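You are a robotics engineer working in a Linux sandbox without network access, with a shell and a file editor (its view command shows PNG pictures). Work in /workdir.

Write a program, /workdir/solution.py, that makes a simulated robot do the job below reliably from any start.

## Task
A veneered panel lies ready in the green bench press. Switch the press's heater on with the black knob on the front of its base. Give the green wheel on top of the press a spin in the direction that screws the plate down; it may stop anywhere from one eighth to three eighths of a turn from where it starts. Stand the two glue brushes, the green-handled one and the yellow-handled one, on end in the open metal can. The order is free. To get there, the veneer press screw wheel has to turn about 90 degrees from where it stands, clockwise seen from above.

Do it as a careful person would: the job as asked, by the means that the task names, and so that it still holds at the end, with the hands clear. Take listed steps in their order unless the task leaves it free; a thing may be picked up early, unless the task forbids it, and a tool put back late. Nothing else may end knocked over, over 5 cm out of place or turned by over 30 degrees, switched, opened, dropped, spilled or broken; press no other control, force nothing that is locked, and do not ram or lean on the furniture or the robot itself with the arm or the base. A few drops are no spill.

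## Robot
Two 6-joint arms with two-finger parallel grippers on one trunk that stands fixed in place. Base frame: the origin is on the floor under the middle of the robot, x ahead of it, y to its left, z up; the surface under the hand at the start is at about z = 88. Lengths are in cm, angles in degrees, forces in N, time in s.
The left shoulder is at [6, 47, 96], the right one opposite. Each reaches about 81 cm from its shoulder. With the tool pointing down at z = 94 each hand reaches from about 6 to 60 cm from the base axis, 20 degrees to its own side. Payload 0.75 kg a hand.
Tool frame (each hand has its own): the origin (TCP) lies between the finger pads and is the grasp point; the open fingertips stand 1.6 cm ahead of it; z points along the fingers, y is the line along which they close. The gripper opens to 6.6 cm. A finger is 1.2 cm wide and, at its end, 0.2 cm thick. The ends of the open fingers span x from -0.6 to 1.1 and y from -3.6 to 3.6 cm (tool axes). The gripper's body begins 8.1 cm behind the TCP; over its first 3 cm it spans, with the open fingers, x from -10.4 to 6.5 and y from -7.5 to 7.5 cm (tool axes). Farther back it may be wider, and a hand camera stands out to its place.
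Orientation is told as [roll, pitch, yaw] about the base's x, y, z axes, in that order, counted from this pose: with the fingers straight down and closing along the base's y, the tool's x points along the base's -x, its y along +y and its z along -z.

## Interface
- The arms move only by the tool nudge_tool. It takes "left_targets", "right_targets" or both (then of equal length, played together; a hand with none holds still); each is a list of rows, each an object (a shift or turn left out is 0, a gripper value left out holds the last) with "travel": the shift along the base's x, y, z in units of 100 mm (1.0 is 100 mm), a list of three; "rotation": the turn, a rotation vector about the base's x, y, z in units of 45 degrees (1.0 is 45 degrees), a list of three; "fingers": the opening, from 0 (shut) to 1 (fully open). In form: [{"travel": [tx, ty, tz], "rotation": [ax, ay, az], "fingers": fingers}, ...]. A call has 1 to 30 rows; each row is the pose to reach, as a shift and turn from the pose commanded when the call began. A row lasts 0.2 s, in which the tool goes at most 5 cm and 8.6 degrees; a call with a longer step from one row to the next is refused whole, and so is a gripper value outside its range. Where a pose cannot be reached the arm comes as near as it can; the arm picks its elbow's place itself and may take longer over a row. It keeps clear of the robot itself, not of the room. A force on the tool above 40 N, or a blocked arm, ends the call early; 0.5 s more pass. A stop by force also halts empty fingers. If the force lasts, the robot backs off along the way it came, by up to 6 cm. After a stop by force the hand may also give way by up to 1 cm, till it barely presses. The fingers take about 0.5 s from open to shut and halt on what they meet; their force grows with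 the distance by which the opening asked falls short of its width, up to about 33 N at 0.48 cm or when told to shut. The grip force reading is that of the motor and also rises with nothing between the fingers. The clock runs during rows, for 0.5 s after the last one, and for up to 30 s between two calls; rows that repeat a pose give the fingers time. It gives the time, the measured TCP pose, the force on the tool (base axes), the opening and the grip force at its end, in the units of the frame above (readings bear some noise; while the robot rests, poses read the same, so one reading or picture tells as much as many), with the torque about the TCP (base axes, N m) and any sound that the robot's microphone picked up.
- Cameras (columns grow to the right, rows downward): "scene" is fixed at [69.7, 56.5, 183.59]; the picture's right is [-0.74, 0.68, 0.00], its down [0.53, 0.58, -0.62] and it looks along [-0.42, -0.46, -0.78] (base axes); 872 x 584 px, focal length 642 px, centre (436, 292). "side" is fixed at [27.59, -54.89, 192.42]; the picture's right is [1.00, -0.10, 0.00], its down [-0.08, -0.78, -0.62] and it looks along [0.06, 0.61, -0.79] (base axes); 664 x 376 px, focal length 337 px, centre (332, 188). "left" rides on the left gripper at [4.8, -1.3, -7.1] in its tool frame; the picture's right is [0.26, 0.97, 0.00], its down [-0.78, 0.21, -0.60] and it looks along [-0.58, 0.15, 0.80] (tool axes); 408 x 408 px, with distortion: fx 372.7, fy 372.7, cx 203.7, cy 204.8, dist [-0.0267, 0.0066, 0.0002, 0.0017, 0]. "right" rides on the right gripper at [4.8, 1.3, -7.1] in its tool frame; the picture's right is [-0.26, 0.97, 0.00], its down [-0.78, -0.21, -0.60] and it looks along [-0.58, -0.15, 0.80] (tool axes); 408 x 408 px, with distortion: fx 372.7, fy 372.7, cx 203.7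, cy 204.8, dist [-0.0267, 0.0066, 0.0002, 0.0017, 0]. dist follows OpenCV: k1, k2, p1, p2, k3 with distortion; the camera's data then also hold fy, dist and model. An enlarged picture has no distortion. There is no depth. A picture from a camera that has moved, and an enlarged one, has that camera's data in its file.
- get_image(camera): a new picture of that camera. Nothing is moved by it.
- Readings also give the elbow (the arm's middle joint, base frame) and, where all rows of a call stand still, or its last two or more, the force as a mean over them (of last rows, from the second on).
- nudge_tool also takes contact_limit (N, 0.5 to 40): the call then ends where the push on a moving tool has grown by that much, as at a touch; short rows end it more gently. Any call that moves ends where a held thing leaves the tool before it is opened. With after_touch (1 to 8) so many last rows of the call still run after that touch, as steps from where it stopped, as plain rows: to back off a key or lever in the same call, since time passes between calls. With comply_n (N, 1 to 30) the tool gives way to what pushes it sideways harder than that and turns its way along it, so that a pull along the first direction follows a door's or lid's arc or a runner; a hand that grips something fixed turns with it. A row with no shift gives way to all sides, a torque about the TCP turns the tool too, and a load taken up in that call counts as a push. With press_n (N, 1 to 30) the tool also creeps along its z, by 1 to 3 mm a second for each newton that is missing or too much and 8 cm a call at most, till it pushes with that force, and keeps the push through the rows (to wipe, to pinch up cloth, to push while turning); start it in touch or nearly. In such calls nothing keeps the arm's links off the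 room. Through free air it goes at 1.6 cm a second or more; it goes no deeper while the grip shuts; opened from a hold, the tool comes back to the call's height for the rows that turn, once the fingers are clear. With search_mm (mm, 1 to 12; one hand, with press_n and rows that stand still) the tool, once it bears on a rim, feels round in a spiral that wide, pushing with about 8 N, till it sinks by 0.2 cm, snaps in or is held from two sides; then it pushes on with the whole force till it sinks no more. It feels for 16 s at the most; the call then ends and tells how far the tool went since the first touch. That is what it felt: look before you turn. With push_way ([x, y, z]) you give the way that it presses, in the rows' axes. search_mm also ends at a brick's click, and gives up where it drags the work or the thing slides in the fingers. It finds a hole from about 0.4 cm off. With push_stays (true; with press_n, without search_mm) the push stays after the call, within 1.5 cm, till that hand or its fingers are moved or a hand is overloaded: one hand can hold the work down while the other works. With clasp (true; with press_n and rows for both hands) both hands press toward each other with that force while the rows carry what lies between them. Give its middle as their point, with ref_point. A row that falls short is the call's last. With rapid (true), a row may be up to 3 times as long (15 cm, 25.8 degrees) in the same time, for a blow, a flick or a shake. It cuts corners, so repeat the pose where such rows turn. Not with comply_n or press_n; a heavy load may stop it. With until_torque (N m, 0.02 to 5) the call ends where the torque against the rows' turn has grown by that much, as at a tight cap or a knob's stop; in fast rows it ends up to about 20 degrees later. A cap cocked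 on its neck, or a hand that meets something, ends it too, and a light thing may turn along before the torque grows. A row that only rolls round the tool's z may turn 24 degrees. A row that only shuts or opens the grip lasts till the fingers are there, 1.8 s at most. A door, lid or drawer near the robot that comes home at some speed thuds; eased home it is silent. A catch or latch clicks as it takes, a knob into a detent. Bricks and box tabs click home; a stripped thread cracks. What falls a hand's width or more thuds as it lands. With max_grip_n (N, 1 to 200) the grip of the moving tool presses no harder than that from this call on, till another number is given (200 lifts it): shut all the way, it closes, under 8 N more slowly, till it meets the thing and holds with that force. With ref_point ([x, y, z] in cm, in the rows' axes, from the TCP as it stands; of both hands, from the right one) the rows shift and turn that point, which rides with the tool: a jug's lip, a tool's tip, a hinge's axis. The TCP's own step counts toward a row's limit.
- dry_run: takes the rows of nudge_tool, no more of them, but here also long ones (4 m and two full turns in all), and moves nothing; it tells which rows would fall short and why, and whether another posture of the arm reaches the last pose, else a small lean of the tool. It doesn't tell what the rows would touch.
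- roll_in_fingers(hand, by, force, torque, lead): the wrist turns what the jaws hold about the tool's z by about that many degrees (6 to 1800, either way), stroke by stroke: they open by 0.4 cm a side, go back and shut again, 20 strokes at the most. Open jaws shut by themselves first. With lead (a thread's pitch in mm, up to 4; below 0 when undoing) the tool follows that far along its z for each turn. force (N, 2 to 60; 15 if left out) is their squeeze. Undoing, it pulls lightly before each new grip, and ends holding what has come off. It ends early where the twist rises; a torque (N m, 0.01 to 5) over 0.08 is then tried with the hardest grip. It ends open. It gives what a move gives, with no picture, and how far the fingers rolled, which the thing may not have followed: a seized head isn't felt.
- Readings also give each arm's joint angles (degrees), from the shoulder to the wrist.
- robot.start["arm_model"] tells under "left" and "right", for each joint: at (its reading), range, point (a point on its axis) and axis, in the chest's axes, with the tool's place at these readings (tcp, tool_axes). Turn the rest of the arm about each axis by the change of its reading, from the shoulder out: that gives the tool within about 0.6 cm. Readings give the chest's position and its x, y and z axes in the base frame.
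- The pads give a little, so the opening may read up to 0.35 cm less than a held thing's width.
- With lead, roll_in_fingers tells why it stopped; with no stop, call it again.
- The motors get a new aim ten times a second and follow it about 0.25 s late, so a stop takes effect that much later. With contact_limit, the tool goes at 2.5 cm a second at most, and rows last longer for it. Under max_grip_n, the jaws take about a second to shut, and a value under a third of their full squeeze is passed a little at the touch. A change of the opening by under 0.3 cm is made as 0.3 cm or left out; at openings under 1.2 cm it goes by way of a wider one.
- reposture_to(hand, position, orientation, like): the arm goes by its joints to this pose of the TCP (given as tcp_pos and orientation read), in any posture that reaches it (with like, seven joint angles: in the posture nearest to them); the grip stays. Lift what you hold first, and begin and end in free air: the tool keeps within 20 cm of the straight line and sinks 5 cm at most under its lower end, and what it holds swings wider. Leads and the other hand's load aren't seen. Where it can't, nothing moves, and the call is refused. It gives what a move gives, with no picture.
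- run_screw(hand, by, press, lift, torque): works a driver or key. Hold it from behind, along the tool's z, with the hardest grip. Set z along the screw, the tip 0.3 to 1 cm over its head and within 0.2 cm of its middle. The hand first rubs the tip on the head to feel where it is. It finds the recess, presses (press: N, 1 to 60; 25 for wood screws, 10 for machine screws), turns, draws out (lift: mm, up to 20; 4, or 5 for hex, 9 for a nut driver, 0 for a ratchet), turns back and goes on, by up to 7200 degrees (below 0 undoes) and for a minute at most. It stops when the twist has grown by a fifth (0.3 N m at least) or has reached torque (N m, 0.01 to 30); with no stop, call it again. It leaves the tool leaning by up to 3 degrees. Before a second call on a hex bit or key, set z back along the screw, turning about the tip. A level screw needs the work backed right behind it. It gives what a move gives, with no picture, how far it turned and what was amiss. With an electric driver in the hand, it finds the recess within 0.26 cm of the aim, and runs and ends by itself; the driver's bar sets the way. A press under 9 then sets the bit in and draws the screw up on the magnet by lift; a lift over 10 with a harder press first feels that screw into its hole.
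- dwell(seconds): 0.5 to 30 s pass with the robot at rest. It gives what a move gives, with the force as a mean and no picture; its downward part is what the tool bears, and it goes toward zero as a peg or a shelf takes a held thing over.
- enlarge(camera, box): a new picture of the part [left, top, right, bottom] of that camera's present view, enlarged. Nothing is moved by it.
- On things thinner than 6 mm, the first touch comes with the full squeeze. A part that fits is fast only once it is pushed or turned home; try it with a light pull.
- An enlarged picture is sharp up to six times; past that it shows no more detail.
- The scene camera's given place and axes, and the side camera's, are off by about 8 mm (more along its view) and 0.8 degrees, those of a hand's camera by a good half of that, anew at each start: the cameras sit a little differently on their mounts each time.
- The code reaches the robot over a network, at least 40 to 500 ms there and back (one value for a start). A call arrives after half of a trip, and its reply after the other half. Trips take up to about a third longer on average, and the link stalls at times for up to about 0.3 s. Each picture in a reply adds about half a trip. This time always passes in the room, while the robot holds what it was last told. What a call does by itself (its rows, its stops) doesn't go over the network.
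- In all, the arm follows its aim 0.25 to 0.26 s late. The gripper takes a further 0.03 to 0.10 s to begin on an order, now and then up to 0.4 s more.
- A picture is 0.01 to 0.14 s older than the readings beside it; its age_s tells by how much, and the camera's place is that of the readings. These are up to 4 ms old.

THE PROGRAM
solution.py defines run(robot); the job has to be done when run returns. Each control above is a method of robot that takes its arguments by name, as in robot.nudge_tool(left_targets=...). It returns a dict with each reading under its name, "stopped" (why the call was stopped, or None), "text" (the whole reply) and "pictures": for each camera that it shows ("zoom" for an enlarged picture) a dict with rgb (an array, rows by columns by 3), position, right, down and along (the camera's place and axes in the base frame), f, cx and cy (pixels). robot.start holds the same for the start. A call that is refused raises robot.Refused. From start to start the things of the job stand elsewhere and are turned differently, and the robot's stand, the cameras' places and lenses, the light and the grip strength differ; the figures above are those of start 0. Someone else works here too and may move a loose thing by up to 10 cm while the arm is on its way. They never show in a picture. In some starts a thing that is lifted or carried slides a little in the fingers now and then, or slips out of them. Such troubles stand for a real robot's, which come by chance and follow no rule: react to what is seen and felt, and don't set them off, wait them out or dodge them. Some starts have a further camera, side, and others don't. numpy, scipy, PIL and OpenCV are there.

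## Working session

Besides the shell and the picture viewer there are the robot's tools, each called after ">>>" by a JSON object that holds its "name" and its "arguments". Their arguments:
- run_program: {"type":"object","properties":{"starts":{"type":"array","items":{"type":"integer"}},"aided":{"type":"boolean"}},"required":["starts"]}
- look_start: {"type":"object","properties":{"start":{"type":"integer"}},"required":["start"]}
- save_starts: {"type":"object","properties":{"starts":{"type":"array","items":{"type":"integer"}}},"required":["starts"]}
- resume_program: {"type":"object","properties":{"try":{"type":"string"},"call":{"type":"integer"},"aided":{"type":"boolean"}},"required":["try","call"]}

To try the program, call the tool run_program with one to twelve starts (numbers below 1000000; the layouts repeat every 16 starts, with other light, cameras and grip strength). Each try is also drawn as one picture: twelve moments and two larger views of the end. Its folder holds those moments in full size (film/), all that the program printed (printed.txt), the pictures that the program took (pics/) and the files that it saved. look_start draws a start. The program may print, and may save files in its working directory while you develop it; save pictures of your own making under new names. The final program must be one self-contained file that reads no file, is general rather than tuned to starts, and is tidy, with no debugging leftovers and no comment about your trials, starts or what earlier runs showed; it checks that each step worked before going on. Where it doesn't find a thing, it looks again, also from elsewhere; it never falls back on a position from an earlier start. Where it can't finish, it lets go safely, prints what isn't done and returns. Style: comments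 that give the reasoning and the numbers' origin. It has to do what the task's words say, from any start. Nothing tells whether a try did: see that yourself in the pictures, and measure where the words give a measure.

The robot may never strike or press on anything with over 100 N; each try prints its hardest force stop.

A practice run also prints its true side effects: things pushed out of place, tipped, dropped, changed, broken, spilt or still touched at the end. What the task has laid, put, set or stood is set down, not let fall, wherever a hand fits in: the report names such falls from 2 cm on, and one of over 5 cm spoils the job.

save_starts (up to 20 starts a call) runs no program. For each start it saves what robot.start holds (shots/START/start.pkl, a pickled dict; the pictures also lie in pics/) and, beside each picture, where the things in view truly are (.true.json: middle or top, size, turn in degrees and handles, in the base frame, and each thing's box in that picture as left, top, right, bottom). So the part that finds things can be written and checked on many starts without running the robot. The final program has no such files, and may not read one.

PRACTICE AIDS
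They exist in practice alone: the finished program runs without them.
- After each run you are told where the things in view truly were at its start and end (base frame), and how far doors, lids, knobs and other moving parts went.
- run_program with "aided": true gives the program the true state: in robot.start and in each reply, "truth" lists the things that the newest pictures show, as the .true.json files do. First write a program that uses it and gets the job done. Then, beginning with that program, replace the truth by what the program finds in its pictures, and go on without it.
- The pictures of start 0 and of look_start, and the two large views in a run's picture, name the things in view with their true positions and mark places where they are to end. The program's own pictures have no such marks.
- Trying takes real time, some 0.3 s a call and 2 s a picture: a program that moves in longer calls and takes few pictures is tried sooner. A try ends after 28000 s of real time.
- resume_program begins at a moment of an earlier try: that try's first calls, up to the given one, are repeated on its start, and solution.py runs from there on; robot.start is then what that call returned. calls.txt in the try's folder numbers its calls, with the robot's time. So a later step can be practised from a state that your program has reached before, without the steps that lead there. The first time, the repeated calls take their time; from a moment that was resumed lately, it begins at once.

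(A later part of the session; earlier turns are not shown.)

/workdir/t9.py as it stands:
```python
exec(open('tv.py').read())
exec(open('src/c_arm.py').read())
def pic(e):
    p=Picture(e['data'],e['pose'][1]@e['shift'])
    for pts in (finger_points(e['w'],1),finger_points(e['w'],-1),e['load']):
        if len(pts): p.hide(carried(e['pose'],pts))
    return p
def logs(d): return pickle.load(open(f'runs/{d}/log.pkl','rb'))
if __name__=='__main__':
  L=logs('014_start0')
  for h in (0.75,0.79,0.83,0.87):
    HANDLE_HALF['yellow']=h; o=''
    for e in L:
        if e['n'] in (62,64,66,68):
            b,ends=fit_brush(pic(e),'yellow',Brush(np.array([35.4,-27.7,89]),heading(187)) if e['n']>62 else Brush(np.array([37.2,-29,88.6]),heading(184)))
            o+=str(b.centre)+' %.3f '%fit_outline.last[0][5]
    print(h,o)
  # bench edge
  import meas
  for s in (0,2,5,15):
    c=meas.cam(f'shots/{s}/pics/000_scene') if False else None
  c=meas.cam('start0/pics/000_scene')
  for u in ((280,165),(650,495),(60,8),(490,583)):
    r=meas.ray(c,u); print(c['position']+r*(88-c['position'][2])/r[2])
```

```bash
cd /workdir && cat src/b_vision.py
```

```text
# ---------------------------------------------------------------------------------- pictures

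class Picture:
    """One picture with its camera. Whatever is read outside it or behind the hand is NaN."""

    def __init__(self, data, shift=0.0):
        self.data = data
        self.eye = np.asarray(data["position"], float) + shift
        self.axes = np.array([data["right"], data["down"], data["along"]], float)
        # In logarithms, exposure and colour cast only add constants, which contrasts cancel.
        rgb = np.asarray(data["rgb"], np.float32)
        red, green, blue = np.moveaxis(np.log(rgb + 15), -1, 0)
        bright = np.log(rgb.mean(2) + 20)
        self.layers = {"bright": bright, "dark": -bright,
                       "green": green - np.maximum(red, blue),
                       "yellow": np.minimum(red, green) - blue,
                       "warm": red - blue,
                       "hollow": blue - red - 0.3 * bright,
                       "wood": rgb[..., 0] - rgb[..., 2]}

    def project(self, points):
        data = self.data
        local = (points - self.eye) @ self.axes.T
        depth = np.where(local[..., 2] > 0.5, local[..., 2], np.nan)
        x, y = local[..., 0] / depth, local[..., 1] / depth
        if data.get("dist") is not None:
            k1, k2, p1, p2, k3 = data["dist"]
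            r = np.minimum(x * x + y * y, 1.0)  # the polynomial folds back far outside the view
            radial = 1 + r * (k1 + r * (k2 + r * k3))
            x, y = (x * radial + 2 * p1 * x * y + p2 * (r + 2 * x * x),
                    y * radial + p1 * (r + 2 * y * y) + 2 * p2 * x * y)
        focal_y = data.get("fy") or data["f"]
        return np.stack([data["cx"] + data["f"] * x, data["cy"] + focal_y * y], -1) - 0.5

    def hide(self, points):
        """Blank what lies behind the convex hull of some points."""
        pixels = self.project(points)
        hull = cv2.convexHull(pixels[~np.isnan(pixels[:, 0])].round().astype(np.int32))
        mask = np.zeros(self.layers["bright"].shape, np.uint8)
        cv2.fillConvexPoly(mask, hull, 1)
        mask = cv2.dilate(mask, np.ones((9, 9), np.uint8)) > 0
        for layer in self.layers.values():
            layer[mask] = np.nan

    def read_pixels(self, layer, pixels):
        rows = np.nan_to_num(pixels, nan=-9.0).astype(np.float32).reshape(-1, pixels.shape[-2], 2)
        values = cv2.remap(self.layers[layer], rows, None, cv2.INTER_LINEAR,
                           borderMode=cv2.BORDER_CONSTANT, borderValue=float("nan"))
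        return values.reshape(pixels.shape[:-1])

    def read(self, layer, points):
        return self.read_pixels(layer, self.project(points))


def seen_mean(values, least=0.3):
    """Mean over the last axis of what is in view, made small where little of it is."""
    return np.nansum(values, -1) / np.maximum((~np.isnan(values)).sum(-1),
                                              least * values.shape[-1])


def camera_shift(views):
    """How far a hand camera sits from its given place, in the tool frame.

    Pictures of the open, dark fingers tell it: their edges, moved by the right amount, have
    the brighter side outward all along. Three ever finer rasters are searched.
    """
    tip = np.array([[0.85, 3.45, 1.6], [0.85, 3.3, 1.6], [-0.17, 3.3, 1.6]])
    edges = ((tip[0] + [0.45, 0.78, -2.0], tip[0]), (tip[1], tip[2]),
             (tip[2], tip[2] + [-0.81, 0.23, -2.5]))
    points = np.concatenate([np.linspace(a, b, 14)[1:-1] for a, b in edges])
    ways = np.repeat([unit(b - a) for a, b in edges], 12, 0)
    points, ways = np.r_[points, points * [1, -1, 1]], np.r_[ways, -ways * [1, -1, 1]]
    shift = np.zeros(3)
    for reach, count, gap in ((1.0, 21, 4.0), (0.12, 13, 1.5), (0.02, 7, 1.5)):
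        ticks = np.linspace(-reach, reach, count)
        score = 0.0
        for picture, pose in views:
            tried = shift + lattice(ticks, ticks, 2 * ticks) @ views[0][0].axes @ views[0][1][1]
            along = (picture.project(carried(pose, points + 0.05 * ways))
                     - picture.project(carried(pose, points)))
            inward = unit(along[:, ::-1] * [1, -1]) * gap
            pixels = picture.project(carried(pose, points - tried[:, None]))
            contrast = (picture.read_pixels("bright", pixels - inward)
                        - picture.read_pixels("bright", pixels + inward))
            score = score + np.tanh(np.nan_to_num(contrast)).mean(1)
        shift = tried[score.argmax()]
    return shift


def fit_outline(picture, layer, model, spread, reaches, least_step):
    """Move a model until its outline lies on the edges where a layer falls off outward.

    model(x) gives points on the middle line of the thing's edge, their tangents (anticlockwise
    as seen) and the edge's radius. x starts at zero and is drawn back to it by `spread`, its
    standard deviations. Each round looks `reach` cm to both sides of the outline.
    Returns x and, for each point, 1 if it lies on an edge, 0 if not, NaN if it is out of view.
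    """
    def outline(x):
        points, tangents, radius = model(x)
        outward = unit(np.cross(points - picture.eye, tangents))
        return points + np.reshape(radius, (-1, 1)) * outward, outward

    spread = np.asarray(spread, float)
    x = np.zeros(len(spread))
    ticks = np.linspace(-1, 1, 41)
    for reach in reaches:
        points, outward = outline(x)
        pixels = picture.project(points)
        normal = picture.project(points + np.reshape(reach, (-1, 1)) * outward) - pixels
        span = np.maximum(np.linalg.norm(normal, axis=1), 5.0)
        normal = np.nan_to_num(unit(normal))
        profile = picture.read_pixels(
            layer, pixels[:, None] + ticks[:, None] * (normal * span[:, None])[:, None])
        steps = np.nan_to_num(profile[:, :-8] - profile[:, 8:])
        peak = steps.max(1, keepdims=True)
        near_peak = abs(np.arange(33) - steps.argmax(1)[:, None]) < 8
        weights = np.clip(steps - 0.6 * peak, 0, None) * near_peak + 1e-9
        edges = pixels + normal * (span * (weights @ ticks[4:-4]) / weights.sum(1))[:, None]
        in_view = ~np.isnan(profile[:, 16:25]).any(1)
        used = in_view & (peak[:, 0] > least_step)

        def misses(trial):
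            return np.nan_to_num(((picture.project(outline(trial)[0]) - edges) * normal).sum(1))

        for _ in range(5):  # Gauss-Newton; far-off edges belong to other things and count less
            miss = misses(x)
            slopes = np.stack([misses(x + d) - miss for d in np.diag(spread) * 1e-3]) * 1e3
            trust = used / (1 + (miss / np.nan_to_num(0.2 * span, nan=1.0)) ** 2)
            x = x - spread * np.linalg.solve((slopes * trust) @ slopes.T + np.eye(len(x)),
                                             (slopes * trust) @ miss + x / spread)
    return x, np.where(in_view, used & (abs(misses(x)) < 2.0), np.nan)


def best_shift(picture, layer, inside, outside, shifts):
    """The shift of a pattern at which a layer is higher inside than outside at most points."""
    contrast = (picture.read(layer, inside + shifts[:, None])
                - picture.read(layer, outside + shifts[:, None]))
    score = seen_mean(np.tanh(4 * contrast), 0.5)
    return shifts[score.argmax()], score.max()


def find_circle(picture, layer, guess, reach, inner, outer):
    """Middle and score of the best level circle at the guess's height."""
    ring = heading(np.arange(0, 360, 7.5))
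    for step in (0.45, 0.1):
        centres = raster(guess, EX, EY, reach, step).reshape(-1, 3)
        guess, score = best_shift(picture, layer, inner * ring, outer * ring, centres)
        reach = 1.5 * step
    return guess, score


def fit_ring(picture, layer, guess, radius, tube, error):
    """Middle of a ring that looks level but for the camera's error, and what shows of it."""
    angles = np.arange(0, 360, 5.0)

    def model(x):
        tilt = turn([x[3], x[4], 0]).T
        return guess + x[:3] + radius * heading(angles) @ tilt, heading(angles + 90) @ tilt, tube

    x, found = fit_outline(picture, layer, model, (3, 3, error / 2, error, error),
                           (1.2, 0.7, 0.4, 0.3), 0.15)
    return guess + x[:3], found


# --------------------------------------------------------------------- the things in pictures

def find_can(picture, guess, reach):
    """Middle of the can's mouth in a hand's picture, or None.

    Its inside is greyer and darker than what lies around it. It may seem 3 cm too high or low.
    """
    best = (0.65, None)
    for rise in (0.0, -2.0, 2.0):
        centre, _ = find_circle(picture, "hollow", guess + rise * EZ, reach, CAN_MOUTH - 0.5, CAN_MOUTH + 0.7)
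        centre, found = fit_ring(picture, "dark", centre, CAN_MOUTH, 0.0, 3.0)
        if np.nansum(found) >= 12 and abs(centre[2] - guess[2]) < 4.5:
            best = max(best, (seen_mean(found, 0.22) + np.nansum(found) / 500, centre), key=lambda entry: entry[0])
    return best[1]


def spot_wheel(picture):
    """Middle and score of the best green disc of the wheel's size, anywhere within reach."""
    return find_circle(picture, "green", np.array([55.0, 5.0, WHEEL_Z]), 38,
                       RIM_RADIUS + 0.2, RIM_RADIUS + 1.7)


def crank_azimuth(picture):
    """Azimuth of the wheel's handle about its hub in a picture from above, or None."""
    centre, score = spot_wheel(picture)
    if score < 0.3:
        return None
    centre, _ = fit_ring(picture, "green", centre, RIM_RADIUS, RIM_TUBE, 1.0)
    # The handle is a dark post with brighter flanks.
    angles = np.arange(0.0, 360.0)
    posts = (centre + CRANK_RADIUS * heading(angles)[:, None]
             + np.linspace(0.6, CRANK_HEIGHT - 0.3, 10)[:, None] * EZ)
    across = unit(np.cross(posts - picture.eye, EZ))
    left, inner_left, inner_right, right = (picture.read("bright", posts + out * across)
                                            for out in (-1.4, -0.35, 0.35, 1.4))
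    score = seen_mean(np.tanh(2 * np.minimum(left - inner_left, right - inner_right)), 0.8)
    if score.max() < 0.3:
        return None
    apart = wrap(angles - angles[score.argmax()])
    weights = np.clip(score - 0.7 * score.max(), 0, None) * (abs(apart) < 25)
    return angles[score.argmax()] + weights @ apart / weights.sum()


def find_crank(picture, guess, reach):
    """Foot of the wheel's handle as the hand sees it from the side, or None."""
    heights = np.linspace(0.7, CRANK_HEIGHT - 0.6, 12)
    radii = np.interp(heights, (0, 3.2), (0.6, 0.9))  # it is slimmer at the foot
    left = unit(np.cross(EZ, guess - picture.eye))
    ends = np.array([-0.3, 0.0, 0.3])[:, None] * left
    post = np.concatenate([heights[:, None] * EZ, heights[:, None] * EZ,
                           CRANK_HEIGHT * EZ + ends, ends])
    counts = (12, 12, 3, 3)
    outward = np.repeat([left, -left, EZ, -EZ], counts, 0)
    radius = np.r_[radii, radii, np.full(6, 0.1)]
    edge = post + radius[:, None] * outward
    ticks = np.arange(-reach, reach + 0.1, 0.3)
    shifts = lattice(ticks[::4], ticks, ticks) @ np.array([np.cross(left, EZ), left, EZ])
    foot, _ = best_shift(picture, "dark", edge - 0.35 * outward, edge + 0.35 * outward, guess + shifts)

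    def model(x):
        lean = turn(x[3] * np.cross(left, EZ)).T
        return foot + x[:3] + post @ lean, np.repeat([-EZ, EZ, left, -left], counts, 0) @ lean, radius

    x, found = fit_outline(picture, "dark", model, (2, 2, 2, 4), (0.6, 0.4, 0.25), 0.2)
    return foot + x[:3] if seen_mean(found, 0.5) > 0.7 else None


def find_plate(picture, guess, axes):
    """Middle and axes (x into the press) of the white square behind the knob, or None."""
    plane = raster(guess, axes[:, 1], axes[:, 2], 9.0, 0.1)
    view = picture.read("bright", plane)
    if np.isnan(view).mean() > 0.95:
        return None
    view = np.where(np.isnan(view), np.nanmedian(view), view).astype(np.float32)
    matches = []
    for scale in np.arange(0.75, 1.35, 0.05):  # the plate may be nearer or farther than thought
        half = int(32 * scale)
        v, u = np.mgrid[-half:half + 1, -half:half + 1] * 0.1 / scale
        pattern = (np.maximum(abs(u), abs(v)) < PLATE_HALF) & (np.hypot(u, v) > 1.5)
        _, match, _, (column, row) = cv2.minMaxLoc(
            cv2.matchTemplate(view, pattern.astype(np.float32), cv2.TM_CCOEFF_NORMED))
        matches.append((match, picture.eye + (plane[row + half, column + half] - picture.eye) / scale))
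    centre = max(matches, key=lambda entry: entry[0])[1]
    outward = np.repeat([EY, -EY, EZ, -EZ], 24, 0)
    tangents = np.cross(outward, EX)
    square = PLATE_HALF * (outward + np.tile(np.linspace(-0.92, 0.92, 24), 4)[:, None] * tangents)

    def model(x):
        tried = turn(x[3:]) @ axes
        return centre + x[:3] + square @ tried.T, tangents @ tried.T, 0.0

    x, found = fit_outline(picture, "bright", model, (2, 2, 2, 4, 4, 4), (0.5, 0.25, 0.15), 0.2)
    return (centre + x[:3], turn(x[3:]) @ axes) if np.nansum(found) >= 45 else None


def pointer_angle(picture, plate, axes):
    """Angle of the white line on the knob's bar, clockwise from straight up, or None."""
    angles = np.arange(-70.0, 71.0)
    way = np.array([turn(axes[:, 0] * angle) @ axes[:, 2] for angle in angles])[:, None]
    line = plate - KNOB_FRONT * axes[:, 0] + np.linspace(0.35, 0.85, 6)[:, None] * way
    aside = 0.27 * np.cross(way, axes[:, 0])
    flanks = (picture.read("bright", line + aside) + picture.read("bright", line - aside)) / 2
    score = seen_mean(picture.read("bright", line) - flanks, 1.0)
    weights = np.clip(score - 0.7 * score.max(), 0, None)
    return weights @ angles / weights.sum() if score.max() > 0.5 else None


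Brush = namedtuple("Brush", "centre way")  # way: unit vector from the handle toward the bristles


def brush_points(brush):
    return brush.centre + np.linspace(-0.5, 0.5, 14)[:, None] * BRUSH_LENGTH * brush.way


def reversed_brush(brush):
    """The same handle with the bristles at its other end."""
    return Brush(brush.centre - (BRUSH_LENGTH - HANDLE_LENGTH) * brush.way, -brush.way)


def pointed_brush(picture, brush):
    """The brush with its bristles at the ferrule's end, and how sure that is, from 0 to 2.

    The grey ferrule is some 0.45 less warm than the wood beside it; past the butt there is only
    wood. Either end tells the direction, and an end that is hidden has no vote.
    """
    along = HANDLE_LENGTH - BRUSH_LENGTH / 2 + np.linspace(0.5, 2.5, 9)[:, None]
    aside = 2.0 * np.cross(EZ, brush.way)
    votes = []
    for centre, way in (brush, reversed_brush(brush)):
        ferrule = centre + 0.4 * EZ + along * way
        wood = np.fmax(picture.read("warm", ferrule + aside), picture.read("warm", ferrule - aside))
        votes.append(seen_mean(np.sign(wood - picture.read("warm", ferrule) - 0.2), 1.0))
    return (brush if votes[0] >= votes[1] else reversed_brush(brush)), abs(votes[0] - votes[1])


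def spot_brush(picture, colour, guess, reach):
    """The best strip of a handle's size and colour on the bench, as a rough Brush and a score."""
    step = 0.3
    plane = raster(guess, EX, EY, reach + HANDLE_LENGTH / 2, step)
    view = picture.read(colour, plane)
    in_view = (~np.isnan(view)).astype(np.float32)
    view = np.nan_to_num(view)
    v, u = np.mgrid[-25:26, -25:26] * step
    best = (-np.inf, guess, EX)
    for way in heading(np.arange(0, 180, 4.0)):
        along, across = u * way[0] + v * way[1], v * way[0] - u * way[1]
        means = []
        for offset in (-1.8, 1.8, 0.0):
            strip = (np.clip((HANDLE_LENGTH / 2 - abs(along)) / step + 0.5, 0, 1)
                     * np.clip((0.45 - abs(across - offset)) / step + 0.5, 0, 1))
            strip = (strip / strip.sum()).astype(np.float32)
            total, share = (cv2.filter2D(image, -1, strip, borderType=cv2.BORDER_CONSTANT)
                            for image in (view, in_view))
            means.append(np.where(share > 0.4, total / np.maximum(share, 0.4), np.nan))
        # Weighted by the share in view, the strip does not slip under a finger or off the picture.
        score = np.nan_to_num(means[2] - np.maximum(means[0], means[1])) * (0.7 + 0.3 * share)
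        if score.max() > best[0]:
            best = (score.max(), plane.reshape(-1, 3)[score.argmax()], way)
    score, middle, way = best
    brush = Brush(middle + (BRUSH_LENGTH - HANDLE_LENGTH) / 2 * way, way)
    return pointed_brush(picture, brush)[0], score


def fit_brush(picture, colour, rough):
    """The Brush that fits the handle's outline, or None unless both sides and an end show.

    The handle is a box with rounded edges: an inner box, grown by the rounding's radius.
    """
    stations = np.linspace(1.2, HANDLE_LENGTH - 0.8, 16)[:, None] - BRUSH_LENGTH / 2
    offsets = np.linspace(-0.25, 0.25, 6)[:, None]
    counts = (16, 16, 6, 6)

    def placed(x):
        rise = rough.way[2] + np.radians(x[4])
        return Brush(rough.centre + x[:3], unit(heading(azimuth_of(rough.way) + x[3]) + rise * EZ))

    def model(x):
        centre, way = placed(x)
        left = unit(np.cross(EZ, way))
        half = HANDLE_HALF[colour] + x[5] - HANDLE_ROUND
        up = (HANDLE_HEIGHT / 2 - HANDLE_ROUND) * EZ

        def edge(middle, outward, depth):
            """The inner box's upper or lower edge, whichever stands out as seen."""
            middle = middle + depth * outward
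            return middle - up * np.tanh(((picture.eye - middle) @ outward))[:, None]

        sides = [edge(centre + stations * way, side * left, half) for side in (-1, 1)]
        butt = edge(centre + offsets * left, -way, BRUSH_LENGTH / 2 - HANDLE_ROUND)
        neck = centre + (HANDLE_LENGTH - BRUSH_LENGTH / 2) * way + 0.5 * EZ + offsets * left
        return (np.concatenate(sides + [butt, neck]), np.repeat([way, -way, -left, left], counts, 0),
                np.repeat([HANDLE_ROUND] * 3 + [0.0], counts))

    reaches = [np.repeat(pair, (32, 12)) for pair in ((1.2, 2.5), (0.7, 1.5), (0.5, 0.8), (0.4, 0.4))]
    x, found = fit_outline(picture, colour, model, (3, 3, 1.5, 10, 3, 0.03), reaches, 0.12)
    end_shows = max(seen_mean(found[32:38], 1.0), seen_mean(found[38:], 1.0)) > 0.6
    return placed(x) if end_shows and seen_mean(found[:32], 0.3) > 0.75 else None


def find_standing(picture, colour, can):
    """The brush of that colour that stands on the can's floor and leans on its rim, or None.

    All places of the foot and of the touch on the rim are tried, with either end down. The
    handle's colour has to show inside the can, which a brush that lies near it cannot do.
    """
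    floor = raster(np.zeros(3), EX, EY, 5.0, 0.5).reshape(-1, 3)
    feet = at_height(can, can[2] + CAN_FLOOR - CAN_TOP) + floor[np.linalg.norm(floor, axis=1) < 5.1]
    along = np.linspace(0.6, HANDLE_LENGTH - 0.6, 14)[:, None]
    best = (0.0, None)
    for rest in can + (CAN_MOUTH - 0.7) * heading(np.arange(0, 360, 4.0)):
        up = unit(rest - feet)
        for sign, handle in ((-1, along), (1, BRUSH_LENGTH - along)):
            points = feet[:, None] + handle * up[:, None]
            sight = points - picture.eye
            aside = 1.4 * unit(np.cross(sight, up[:, None]))
            flanks = np.fmax(picture.read(colour, points + aside), picture.read(colour, points - aside))
            excess = picture.read(colour, points) - np.fmax(flanks + 0.12, HANDLE_LEVEL[colour])
            # What lies under the rim shows only through the mouth.
            crossing = picture.eye + sight * (can[2] - picture.eye[2]) / sight[..., 2:]
            under = points[..., 2] < can[2]
            hidden = under & (np.linalg.norm(crossing - can, axis=-1) > CAN_MOUTH)
            matches = np.where(hidden, np.nan, np.tanh(8 * excess))
            score = np.nansum(matches, 1) * (np.nansum(matches * under, 1) > 1.5)
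            if score.max() > best[0]:
                k = score.argmax()
                best = score.max(), Brush(feet[k] + BRUSH_LENGTH / 2 * up[k], -sign * up[k])
    return best[1] if best[0] > 4.5 else None
```

```bash
cd /workdir && cat src/z_dev.py; cat tr.sh ev.sh ctx.sh; cat t22.py; cat t11.py
```

```text
# ---- development harness
import pickle, traceback, time
np.set_printoptions(precision=2, suppress=True, linewidth=250)
def note(*a):
    open('trace.txt', 'a').write(' '.join(x if isinstance(x, str) else ('%.2f' % x if isinstance(x, float) else str(x)) for x in a).replace('array', '').replace('  ', ' ') + '\n')
DEV = {'n': 0, 'log': [], 'draw': 0, 'truth': {}}
class Proxy:
    def __init__(s, r):
        s.r = r; s.start = r.start; s.Refused = r.Refused; s.keep(r.start)
    def keep(s, rep):
        for t in rep.get('truth') or []: DEV['truth'][t['name']] = t
    def get_image(s, camera):
        DEV['n'] += 1; rep = s.r.get_image(camera=camera); s.keep(rep)
        B = [(t['name'][0], t['centre'], t.get('yaw'), t.get('tilt'), round(t['foot_top_z'][1] - t['foot_top_z'][0], 1)) for t in rep.get('truth') or [] if 'brush' in t['name'] or t['name'] == 'boiler can']
        note('#%d' % DEV['n'], 'pic', camera, str(B).replace(', ', ' ') if B and B != DEV.get('B') else ''); DEV['B'] = B
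        return rep
    def nudge_tool(s, **kw):
        DEV['n'] += 1; rep = s.r.nudge_tool(**kw); h = 'left' if 'left_targets' in kw else 'right'
        fr = [f.name for f in traceback.extract_stack()[:-1] if f.name not in ('follow', 'go')][-1]
        o = ' '.join('%s=%s' % (k, v) for k, v in kw.items() if 'targets' not in k and k != 'push_way')
        heard = [x for x in rep['text'].split('\n') if x.startswith('heard')]
        note('#%d' % DEV['n'], fr, h[0], 't%.0f' % rep['clock'], 'n%d' % len(kw[h + '_targets']), 'p', np.array(rep[h + '_tcp_pos']), 'F', np.array(rep[h + '_wrist_force']).round().astype(int), 'w', rep[h + '_grip_width'],
             'q', np.array(rep[h + '_joint angles'])[[0, 1, 3, 4, 5, 6]].round().astype(int), str(o or ''), ('STOP ' + rep['stopped'][:110]) if rep['stopped'] else '', *heard)
        return rep
    def __getattr__(s, k):
        def f(**kw):
            DEV['n'] += 1; note('#%d' % DEV['n'], k); return getattr(s.r, k)(**kw)
        return f
def wrap_log(name, show=lambda a, r: r):
    f = globals()[name]
    def g(*a, **k):
        r = f(*a, **k); note('   ', name, *[x for x in a if isinstance(x, str)], '->', str(show(a, r)).replace('\n', '').replace('Brush(centre=', '').replace('way=', '').replace('np.int64', '').replace('np.float64', '')); return r
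    globals()[name] = g
_fit = fit_outline
def fit_outline(picture, layer, model, spread, reaches, least):
    x, found = _fit(picture, layer, model, spread, reaches, least)
    P, T, r = model(x); P = P + np.reshape(r, (-1, 1)) * unit(np.cross(P - picture.eye, T))
    im = picture.__dict__.setdefault('im', np.array(picture.data['rgb'])[:, :, ::-1].copy())
    for u, f in zip(picture.project(P), found):
        if not np.isnan(u[0]) and abs(u).max() < 2000: cv2.circle(im, tuple((u * 16).astype(int).tolist()), 20, (255, 255, 0) if np.isnan(f) else (255, 0, 255) if f else (0, 0, 255), -1, cv2.LINE_AA, 4)
    cv2.imwrite('fit%03d.jpg' % DEV['n'], im); DEV['fit'] = '| x %s on %d/%d' % (x[3:], np.nansum(found), (~np.isnan(found)).sum()); return x, found
_look = Arm.snap
def look(s):
    p = _look(s); DEV['log'].append(dict(n=DEV['n'], data=p.data, side=s.side, pose=s.pose, w=s.opening, shift=s.camera_shift, load=s.load, truth=dict(DEV['truth']), q=s.joints,
                                         by=[f.name for f in traceback.extract_stack()[:-1] if f.name != 'look'][-1])); return p
Arm.snap = look
wf = lambda a, r: str(r) + DEV.get('fit', '')
wrap_log('camera_shift'); wrap_log('find_can', wf); wrap_log('fit_brush', wf); wrap_log('spot_brush', lambda a, r: (r[0].centre, round(azimuth_of(r[0].way)), round(float(r[1]), 2)))
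wrap_log('find_crank', wf); wrap_log('plan_crank'); wrap_log('find_plate', lambda a, r: wf(a, r and (r[0], turn_between(np.eye(3), r[1]))))
wrap_log('crank_azimuth'); wrap_log('pointer_angle'); wrap_log('plan_grip'); wrap_log('spot_things', lambda a, r: (a[1].wheel, a[1].can)); wrap_log('spot_can', lambda a, r: a[1].can); wrap_log('wheel_state'); wrap_log('pointed_brush', lambda a, r: r[1])
wrap_log('look_past_brush', lambda a, r: (a[2].tilt, r[1].tilt))
for _n in ('find_standing', 'grey_around', 'lower_into_can'):
    if _n in globals(): wrap_log(_n)
_print = print
def print(*a): note('PRINT', *a); _print(*a)
_achieved = achieved
def achieved(name, *a):
    if ('wheel' in name and 'w' not in PARTS) or ('heater' in name and 'k' not in PARTS) or ('brush' in name and 'b' not in PARTS): return True
    return _achieved(name, *a)
_let_go = let_go
def let_go(arm, up):
    arm.look(); _let_go(arm, up)
_lower = lower_into_can
def lower_into_can(arm, room, colour, grip, p, sure):
    note('    aim ->', 'az %.0f cost %.1f centre-can %s sure %s' % (p.azimuth, p.cost, (p.brush.centre - room.can)[:2], sure)); return _lower(arm, room, colour, grip, p, sure)
_run = run
def run(robot):
    try: _run(Proxy(robot))
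    except Exception: note(traceback.format_exc()); print(traceback.format_exc().splitlines()[-1])
    finally: pickle.dump(DEV['log'], open('log.pkl', 'wb'))
#!/bin/bash
# tr.sh RUN [from] [to]: compact trace
sed -n "/^#${2:-1} /,/^#${3:-9999} /p" runs/$1/trace.txt | grep -v -E "camera_shift|pic (scene|side) $|pic (right|left) $" | sed -E "s/ +/ /g; s/\(\[ ?/[/g; s/\]\)/]/g; s/, / /g; s/ 0\)/)/g; s/stopped in row/row/; s/\(right hand\): //" | cut -c1-${W:-170}
#!/bin/bash
# ev.sh RUN: where the can moved, stops, troubles
python3 - "$1" <<'P'
import re,sys
last=None
for line in open('runs/%s/trace.txt'%sys.argv[1]):
    m=re.search(r"\('b' (\[.*?\]) (\S+)",line)
    if m:
        c=[float(x) for x in m[1][1:-1].split()]
        if last and max(abs(a-b) for a,b in zip(c,last))>0.35: print(line.split()[0],'can',m[1],m[2],end='; ')
        if not last or max(abs(a-b) for a,b in zip(c,last))>0.35: last=c
    if line.startswith('#'): n=line.split()[0]
    if 'STOP' in line: print(n,line.split()[1],line[line.index('STOP'):].strip()[:90],end='; ')
    elif 'heard' in line: print(n,line[line.index('heard'):].strip()[:40],end='; ')
    if 'PRINT' in line: print(n,line.strip()[-45:])
P
#!/bin/bash
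# ctx.sh RUN pattern before after
grep -v -E "camera_shift|pic (scene|side) $|pic (right|left) $|pointed" runs/$1/trace.txt | grep -B$3 -A$4 -E "$2" | sed -E "s/ +/ /g; s/\(\[ ?/[/g; s/\]\)/]/g; s/, / /g; s/stopped in row/row/; s/\(right hand\): //; s/ q \[[^]]*\]//" | cut -c1-${W:-150}
exec(open('t9.py').read().split("if __name__")[0])
import glob,os,re
for d in sorted(glob.glob('runs/%s_*'%sys.argv[1])):
    L=logs(d[5:]); T=open(d+'/trace.txt').read()
    for i,e in enumerate(L):
        if e['by']!='let_go': continue
        pre=T[:T.index('\n#%d '%e['n'])]
        colour=re.findall(r'look_past_brush (\w+)',pre)[-1]; n={'green':'glue brush','yellow':'hide glue brush'}[colour]
        g=re.findall(r'Grip\(sign=(-?\d), length=([\d.]+), tilt=(-?\d+)',pre)[-1]; est=re.findall(r'look_past_brush.*?([-\d.]+)\)*\n',pre)[-1]
        az,plan=re.findall(r'aim -> az (\S+) .*centre-can \[(.*?)\]',pre)[-1]; az=float(az); plan=np.array([float(x) for x in plan.split()]+[0]); o=unit(plan); f=heading(az)
        t=e['truth'][n]; can=np.array(e['truth']['boiler can']['centre']); can0=np.array(L[i-2]['truth']['boiler can']['centre']); c=np.array(t['centre'])-can0
        nxt=[x for x in L[i+1:] if x['by']=='see_into_can']
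        z=nxt[0]['truth'][n]['centre'][2] if nxt else 0
        print(d[9:],colour[0],g,est,'az %.0f side %.0f'%(az,wrap(azimuth_of(o)-az)),'out %.1f fwd %.1f'%(c@o,(c-plan)@f),'push %.1f'%level_distance(can,can0),'tilt',t['tilt'],'yaw-az %.0f'%wrap(t['yaw']-az),'-> z',z,'q',e['q'].round())
exec(open('t9.py').read().split("if __name__")[0])
ims=[]
for a in sys.argv[1:]:
    d,ns=a.split(':'); L={e['n']:e for e in logs(d)}
    for n in ns.split(','):
        im=np.array(L[int(n)]['data']['rgb'])[:,:,::-1].copy(); cv2.putText(im,d[4:]+' #'+n,(3,18),0,0.6,(0,0,255),2); DRAW.append(im)
show(min(5,len(DRAW)),280 if len(DRAW)>4 else 350)
```

```bash
cd /workdir && ls runs | grep 018; W=190 ./ctx.sh 018_start75 "STOP" 8 6; python3 t22.py 018
```

```text
018_start45
018_start46
018_start67
018_start68
018_start72
018_start74
018_start75
018_start76
#59 pick_brush r t92 n3 p [ 41.1 -22.58 93.69] F [3 1 7] w 4.99 
 fit_brush green -> [40.42 -17.63 89.77] [0.08 -1.  -0.02])| x [-0.3 -0.34 0.02] on 44/44
#61 settle r t93 n2 p [ 40.69 -22.51 92.61] F [7 2 6] w 4.99 
#62 feel_down r t95 n8 p [ 40.71 -22.42 90.32] F [4 1 6] w 4.99 press_n=6 
#63 feel_down r t98 n8 p [ 40.74 -22.45 90.27] F [ 1 -2 12] w 5.04 press_n=6 
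 fit_brush green -> [40.58 -17.8  89.52] [0.07 -1.  -0.03])| x [-0.42 -0.65 -0. ] on 44/44
#65 set_fingers r t99 n3 p [ 40.48 -22.41 90.22] F [-3 -5 14] w 2.82 
#66 feel_down r t102 n8 p [ 40.45 -22.42 90.22] F [-5 -4 12] w 2.77 press_n=6 
#67 set_fingers r t103 n3 p [ 40.36 -22.39 90.25] F [-4 0 -1] w 1.65 STOP row 1 the force on the tool passed its limit at 40 N (the readings are from after the
#68 pick_brush r t105 n9 p [ 41.17 -22.41 102.19] F [ -2 0 -10] w 1.58 
#69 travel r t111 n28 p [ 37.96 -11.04 119.09] F [-16 -10 -12] w 1.58 
#70 pic right [('g' [39.7 -17.7 88.6] 98.0 0 1.2) ('b' [43.5 5.3 93.5] 55.0 0 11.0) ('h' [58.1 -20.4 88.6] -168.0 0 1.2)]
 look_past_brush green -> (20 (8.5))
 find_can -> [ 43.59 5.68 100.83]| x [2.49 1.46] on 46/48
 aim -> az 100 cost 2.2 centre-can [-3.64 2.58] sure False
start45 g ('1', '14.5', '30') 32.0 az 110 side 90 out 4.7 fwd 0.0 push 0.2 tilt 90 yaw-az 88 -> z 98.1 q [33. 17. 91. 65. 64. 70.]
start45 y ('1', '14.5', '20') 25.0 az 95 side -90 out 4.4 fwd -0.2 push 0.0 tilt 87 yaw-az -75 -> z 98.1 q [29. 34. 70. 71. 66. 94.]
start46 g ('-1', '14.5', '30') 38.0 az 103 side 90 out 5.1 fwd -0.1 push 0.8 tilt 90 yaw-az -92 -> z 98.1 q [49. 14. 93. 63. 43. 84.]
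start46 y ('1', '14.5', '20') 25.0 az 92 side -90 out 3.9 fwd -0.1 push 0.0 tilt 86 yaw-az -62 -> z 96.1 q [ 41.  30.  74.  70.  53. 100.]
start67 g ('-1', '14.5', '30') 32.0 az 115 side 90 out 5.8 fwd -1.5 push 1.4 tilt 90 yaw-az -95 -> z 98.1 q [ 38.   2. 112.  66.  61.  65.]
start67 y ('-1', '14.5', '20') 23.0 az 117 side -90 out 4.0 fwd -1.4 push 0.0 tilt 90 yaw-az 84 -> z 98.2 q [32. 29. 81. 70. 82. 80.]
start68 g ('1', '14.5', '10') 7.0 az 114 side 0 out 5.4 fwd 0.9 push 0.7 tilt 80 yaw-az 10 -> z 98.1 q [35. 22. 91. 81. 75. 70.]
start68 y ('1', '14.5', '20') 26.0 az 115 side 90 out 5.3 fwd 1.4 push 1.5 tilt 83 yaw-az 65 -> z 98.1 q [ 33.   8. 109.  73.  68.  57.]
start72 g ('1', '14.5', '30') 35.0 az 100 side 90 out 4.8 fwd 0.1 push 0.6 tilt 88 yaw-az 84 -> z 98.1 q [ 23.   2. 108.  61.  62.  70.]
start74 g ('1', '14.5', '20') 15.0 az 69 side -90 out 3.6 fwd 1.3 push 0.0 tilt 93 yaw-az -112 -> z 96.3 q [18. 30. 79. 88. 52. 85.]
start74 y ('-1', '14.5', '30') 32.0 az 16 side 91 out 5.9 fwd -0.0 push 1.5 tilt 91 yaw-az -82 -> z 98.1 q [  54.   25.   82.  -65.   41. -108.]
start75 g ('-1', '14.5', '20') 8.5 az 100 side 45 out -10.2 fwd -25.2 push 0.1 tilt 0 yaw-az -2 -> z 88.6 q [44. 36. 75. 90. 51. 66.]
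start75 g ('-1', '14.5', '20') 21.0 az 86 side 90 out 5.5 fwd 0.7 push 1.1 tilt 90 yaw-az -88 -> z 98.0 q [ 47.  21.  94. 102.  35.  54.]
start75 y ('1', '14.5', '20') 26.0 az 76 side -90 out 3.6 fwd 0.6 push 0.0 tilt 85 yaw-az -49 -> z 96.1 q [ 40.  31.  71.  66.  39. 111.]
start76 g ('1', '14.5', '20') 18.0 az 107 side -90 out 3.9 fwd 0.5 push 0.0 tilt 89 yaw-az -84 -> z 98.1 q [23. 31. 77. 76. 81. 83.]
start76 y ('1', '14.5', '20') 26.0 az 109 side 90 out 5.5 fwd 0.3 push 1.1 tilt 84 yaw-az 64 -> z 96.1 q [ 27.   8. 110.  74.  68.  56.]
```

```bash
cd /workdir && W=190 ./ctx.sh 018_start72 "Refused|slipped" 22 6 | tail -60
```

```text
 ~~~~~~~~^^^^^^^^^^^^^^^^^^^^^^^^^^^^^^^^^^^^^^^^^^^^^^^^^^^^^^^^^^^^^^^^^^^^^^^^^^^^^
 File "solution.py" line 1542 in achieved
 return _achieved(name *a)
 File "solution.py" line 1461 in achieved
 arm.withdraw()
 ~~~~~~~~~~~~^^
 File "solution.py" line 790 in withdraw
 self.set_fingers(max(self.opening 3.3) max_grip_n=200)
 ~~~~~~~~~~~~~~~~^^^^^^^^^^^^^^^^^^^^^^^^^^^^^^^^^^^^^^^^
 File "solution.py" line 714 in set_fingers
 self.follow[self.pose] opening rest=2 **options)
 ~~~~~~~~~~~^^^^^^^^^^^^^^^^^^^^^^^^^^^^^^^^^^^^^^^^^
 File "solution.py" line 698 in follow
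 self.reply = self.robot.nudge_tool(**{self.side + "_targets": rows} **options)
 ~~~~~~~~~~~~~~~~~~~~~^^^^^^^^^^^^^^^^^^^^^^^^^^^^^^^^^^^^^^^^^^^^^
 File "solution.py" line 1501 in nudge_tool
 DEV['n'] += 1; rep = s.r.nudge_tool(**kw); h = 'left' if 'left_targets' in kw else 'right'
 ~~~~~~~~~~~~~~^^^^^^
 ~~~~~~~~~~~~^^
 raise Refused(got["refused"]
Refused: 1.0015151515151517 is not a number from 0 to 1

PRINT Refused: 1.0015151515151517 is not a number from 0 to 1
```

```bash
cd /workdir && for d in runs/018_*; do echo $d; grep -A4 -E "^#[0-9]+ set_fingers r .* w 2\.[5-9]" $d/trace.txt | grep -E "^#" | sed -E "s/ +/ /g; s/ q \[[^]]*\]//; s/press_n=6//" | cut -c1-90; done | head -90; grep -h plan_grip runs/018_start75/trace.txt
```

```text
runs/018_start45
#115 set_fingers r t181 n3 p [ 59.92 -41.71 90.02] F [-6 0 6] w 2.63 
#116 feel_down r t183 n8 p [ 59.94 -41.72 90.01] F [-6 -1 9] w 2.66  
#117 set_fingers r t185 n3 p [ 60.03 -41.64 89.93] F [ 7 -2 11] w 1.49 
#118 pick_brush r t188 n9 p [ 58.2 -41.79 99.44] F [-2 2 -8] w 1.49 
#119 travel r t194 n29 p [ 37. -18.91 119.16] F [16 4 8] w 1.49 
runs/018_start46
#66 set_fingers r t93 n3 p [ 30.07 -14.63 89.86] F [-1 5 8] w 2.69 
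#67 feel_down r t95 n8 p [ 30.08 -14.61 89.85] F [-1 6 11] w 2.65  
#68 set_fingers r t97 n3 p [ 30.08 -14.58 89.86] F [0 4 9] w 1.53 
#69 pick_brush r t99 n9 p [ 30.38 -15.3 100.85] F [ 0 0 -9] w 1.50 
#70 travel r t104 n19 p [ 33.78 -12.45 118.94] F [-13 -9 -10] w 1.50 
#106 set_fingers r t156 n3 p [ 42.21 -26.37 89.8 ] F [ 0 3 10] w 2.58 
#107 feel_down r t158 n8 p [ 42.22 -26.36 89.79] F [-3 1 11] w 2.58  
#108 set_fingers r t159 n3 p [ 42.22 -26.33 89.79] F [-2 2 12] w 1.50 
#109 pick_brush r t162 n9 p [ 41.43 -27.3 100.28] F [ -1 -1 -10] w 1.50 
#110 travel r t166 n18 p [ 29.24 -10.56 117.78] F [ 2 2 -7] w 1.50 
runs/018_start67
#55 set_fingers r t84 n3 p [ 31.43 -24.29 90.03] F [-1 -4 13] w 2.69 
#56 feel_down r t86 n8 p [ 31.43 -24.29 90.03] F [-2 -4 14] w 2.67  
#57 set_fingers r t87 n3 p [ 31.39 -24.16 89.99] F [ 0 -1 10] w 1.49 
#58 pick_brush r t90 n9 p [ 31.46 -23.83 101.37] F [ 0 1 -10] w 1.47 
#59 travel r t95 n20 p [ 34.56 -22.33 118.67] F [-14 -2 -10] w 1.47 
#100 set_fingers r t157 n3 p [ 42. -29.54 89.73] F [-3 -3 17] w 2.70 
#101 feel_down r t159 n8 p [ 41.99 -29.54 89.73] F [-2 -4 14] w 2.69  
#102 set_fingers r t161 n3 p [ 42. -29.52 89.72] F [-2 -5 9] w 1.70 
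#103 pick_brush r t163 n9 p [ 41.38 -28.91 100.15] F [ 0 -2 -10] w 1.70 
#104 travel r t167 n16 p [ 33.34 -21.75 119. ] F [-15 -2 -11] w 1.68 
runs/018_start68
#54 set_fingers r t79 n3 p [ 50.68 -19.43 90.25] F [ 6 3 10] w 2.57 
#55 feel_down r t82 n8 p [ 50.69 -19.43 90.25] F [ 3 1 11] w 2.57  
#56 set_fingers r t83 n3 p [ 50.72 -19.44 90.25] F [ 7 2 10] w 1.52 
#57 pick_brush r t86 n9 p [ 50.92 -21.55 102.65] F [-24 -10 -9] w 1.51 
#58 travel r t92 n30 p [ 38.26 -23.36 114.7 ] F [18 5 6] w 1.51 
#95 set_fingers r t149 n3 p [ 34.1 -24.27 89.82] F [-4 -6 8] w 2.64 
#96 feel_down r t151 n8 p [ 34.1 -24.28 89.81] F [-3 -4 13] w 2.63  
#97 set_fingers r t152 n3 p [ 34.13 -24.2 89.82] F [-4 -3 10] w 1.51 
#98 pick_brush r t155 n9 p [ 32.89 -26.27 100.45] F [ 2 3 -9] w 1.50 
#99 travel r t159 n15 p [ 33.97 -23.25 118.65] F [-14 -2 -10] w 1.50 
runs/018_start72
#66 set_fingers r t108 n3 p [ 37.52 -25.19 89.79] F [-1 2 10] w 2.70 
#67 feel_down r t110 n8 p [ 37.52 -25.19 89.78] F [-3 1 10] w 2.70  
#68 set_fingers r t112 n3 p [ 37.53 -25.12 89.79] F [-4 0 8] w 1.51 
#69 pick_brush r t114 n9 p [ 37.94 -26.05 100.76] F [ 1 1 -9] w 1.51 
#70 travel r t119 n20 p [ 39.43 -30.97 118.97] F [-11 2 -7] w 1.51 
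#110 set_fingers r t185 n3 p [ 57.78 -41.21 90.11] F [-4 -2 6] w 2.61 
#111 feel_down r t188 n8 p [ 57.83 -41.22 90.1 ] F [-6 -2 9] w 2.70  
#112 set_fingers r t189 n3 p [ 57.93 -41.17 90.09] F [ 2 -2 8] w 1.51 
#113 pick_brush r t192 n9 p [ 56.14 -40.98 98.13] F [10 -1 3] w 0.00 STOP stopped in row 8
#114 set_fingers r t194 n3 p [ 56.13 -40.98 98.1 ] F [9 0 4] w 0.00 
runs/018_start74
#55 set_fingers r t93 n3 p [ 43.57 -22.7 90.06] F [ 0 -2 14] w 2.74 
#56 feel_down r t95 n8 p [ 43.55 -22.7 90.06] F [ 3 0 13] w 2.71  
#57 set_fingers r t97 n3 p [ 43.55 -22.69 90.07] F [-3 0 8] w 1.48 
#58 pick_brush r t99 n9 p [ 44.01 -22.96 101.06] F [ 1 1 -9] w 1.48 
#59 travel r t106 n30 p [ 41.62 -22.13 118.47] F [14 5 7] w 1.48 
#96 set_fingers r t169 n3 p [ 40.03 -29.64 89.7 ] F [-5 0 6] w 2.66 
#97 feel_down r t172 n8 p [ 40.04 -29.62 89.68] F [-6 -1 12] w 2.62  
#98 set_fingers r t174 n3 p [ 40.04 -29.53 89.68] F [-3 2 11] w 1.69 
#99 pick_brush r t176 n9 p [ 39.73 -30.69 99.98] F [ 2 2 -10] w 1.68 
#100 travel r t183 n30 p [ 37.63 -8.35 118.77] F [ -5 -12 -7] w 1.68 
runs/018_start75
#65 set_fingers r t99 n3 p [ 40.48 -22.41 90.22] F [-3 -5 14] w 2.82 
#66 feel_down r t102 n8 p [ 40.45 -22.42 90.22] F [-5 -4 12] w 2.77  
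#67 set_fingers r t103 n3 p [ 40.36 -22.39 90.25] F [-4 0 -1] w 1.65 STOP stopped in row 1
#68 pick_brush r t105 n9 p [ 41.17 -22.41 102.19] F [ -2 0 -10] w 1.58 
#69 travel r t111 n28 p [ 37.96 -11.04 119.09] F [-16 -10 -12] w 1.58 
#131 set_fingers r t260 n3 p [ 40.14 -22.82 90.26] F [-3 -2 12] w 2.75 
#132 feel_down r t262 n8 p [ 40.13 -22.82 90.26] F [-2 -2 10] w 2.71  
#133 set_fingers r t264 n3 p [ 40.09 -22.81 90.26] F [-4 -2 9] w 1.52 
#134 pick_brush r t266 n9 p [ 40.73 -22.9 101.41] F [ -2 0 -10] w 1.50 
#135 travel r t273 n29 p [ 36.82 -7.37 117.42] F [ 0 -1 -9] w 1.50 
#173 set_fingers r t332 n3 p [ 53.63 -20.81 89.99] F [2 3 9] w 2.57 
#174 feel_down r t335 n8 p [ 53.64 -20.8 89.98] F [-1 1 12] w 2.55  
#175 set_fingers r t336 n3 p [ 53.61 -20.68 89.97] F [-4 0 6] w 1.52 
#176 pick_brush r t339 n9 p [ 53.38 -21.74 99.84] F [-3 0 -9] w 1.50 
#177 travel r t344 n21 p [ 31.78 -6.28 119.06] F [13 13 10] w 1.50 
runs/018_start76
#54 set_fingers r t75 n3 p [ 55.32 -36.3 90.26] F [ 6 -2 10] w 2.65 
#55 feel_down r t78 n8 p [ 55.33 -36.3 90.26] F [ 2 -2 11] w 2.67  
#56 set_fingers r t79 n3 p [ 55.3 -36.28 90.22] F [-10 0 4] w 1.51 
#57 pick_brush r t81 n9 p [ 53.37 -36.61 100.74] F [ -3 1 -10] w 1.51 
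#58 travel r t88 n28 p [ 39.09 -26.09 118.96] F [19 3 8] w 1.51 
#94 set_fingers r t140 n3 p [ 37.6 -24.86 90.04] F [-2 -1 8] w 2.65 
#95 feel_down r t142 n8 p [ 37.61 -24.85 90.03] F [-4 -2 9] w 2.67  
#96 set_fingers r t143 n3 p [ 37.63 -24.88 90. ] F [-3 -4 7] w 1.51 
#97 pick_brush r t146 n9 p [ 36.45 -26.9 100.81] F [ 0 0 -10] w 1.51 
#98 travel r t149 n15 p [ 36.37 -26.11 118.69] F [-14 0 -11] w 1.51 
  plan_grip -> Grip(sign=-1, length=14.5, tilt=30, lean=0, slope=(1.1035540501027943))
  plan_grip -> Grip(sign=-1, length=14.5, tilt=20, lean=0, slope=(0.8595254494944288))
  plan_grip -> Grip(sign=-1, length=14.5, tilt=20, lean=0, slope=(0.8595254494944288))
  plan_grip -> Grip(sign=1, length=14.5, tilt=20, lean=0, slope=(0.8595254494944288))
```

```bash
cd /workdir && ls runs | cut -d_ -f1 | uniq -c | tail -5; python3 t22.py 017 2>&1 | tail -20 | cut -c1-130
```

```text
      1 014
      3 015
      4 016
      4 017
      8 018
start1 g ('-1', '14.5', '20') 16.0 az 79 side 91 out 1.8 fwd -0.1 push 0.0 tilt 97 yaw-az -49 -> z 96.2 q [ 40.  24.  98. 111.  38
start1 y ('1', '16.5', '20') 18.0 az 67 side -90 out 6.2 fwd 0.6 push 1.8 tilt 91 yaw-az -93 -> z 98.1 q [33. 32. 78. 87. 36. 91.]
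start10 g ('1', '14.5', '30') 61.5 az 17 side -135 out 6.1 fwd -3.3 push 0.5 tilt 66 yaw-az -6 -> z 88.6 q [  39.   12.   88.  -11
start10 g ('-1', '14.5', '30') 30 az 17 side 90 out 5.4 fwd 0.1 push 1.0 tilt 92 yaw-az -79 -> z 98.0 q [  54.   25.   80.  -64.  
start10 y ('-1', '14.5', '30') 30 az 82 side 90 out 5.4 fwd 1.1 push 1.0 tilt 90 yaw-az -85 -> z 98.1 q [27. 18. 94. 73. 45. 73.]
start12 g ('1', '14.5', '20') 18.0 az 109 side -45 out 4.8 fwd 0.7 push 0.3 tilt 81 yaw-az -33 -> z 98.1 q [30. 30. 74. 69. 77. 86
start12 y ('1', '14.5', '20') 16.5 az -24 side -90 out 4.3 fwd -0.1 push 0.0 tilt 102 yaw-az -149 -> z 96.8 q [ 75.  36.  77. -95.
start7 g ('-1', '14.5', '30') 28.0 az 110 side 90 out 4.3 fwd -0.9 push 0.1 tilt 92 yaw-az -84 -> z 98.1 q [34. 19. 92. 70. 64. 65
start7 y ('1', '14.5', '20') 21.0 az 95 side -90 out 5.2 fwd -0.9 push 0.8 tilt 91 yaw-az -94 -> z 98.2 q [30. 37. 69. 76. 65. 90.
```

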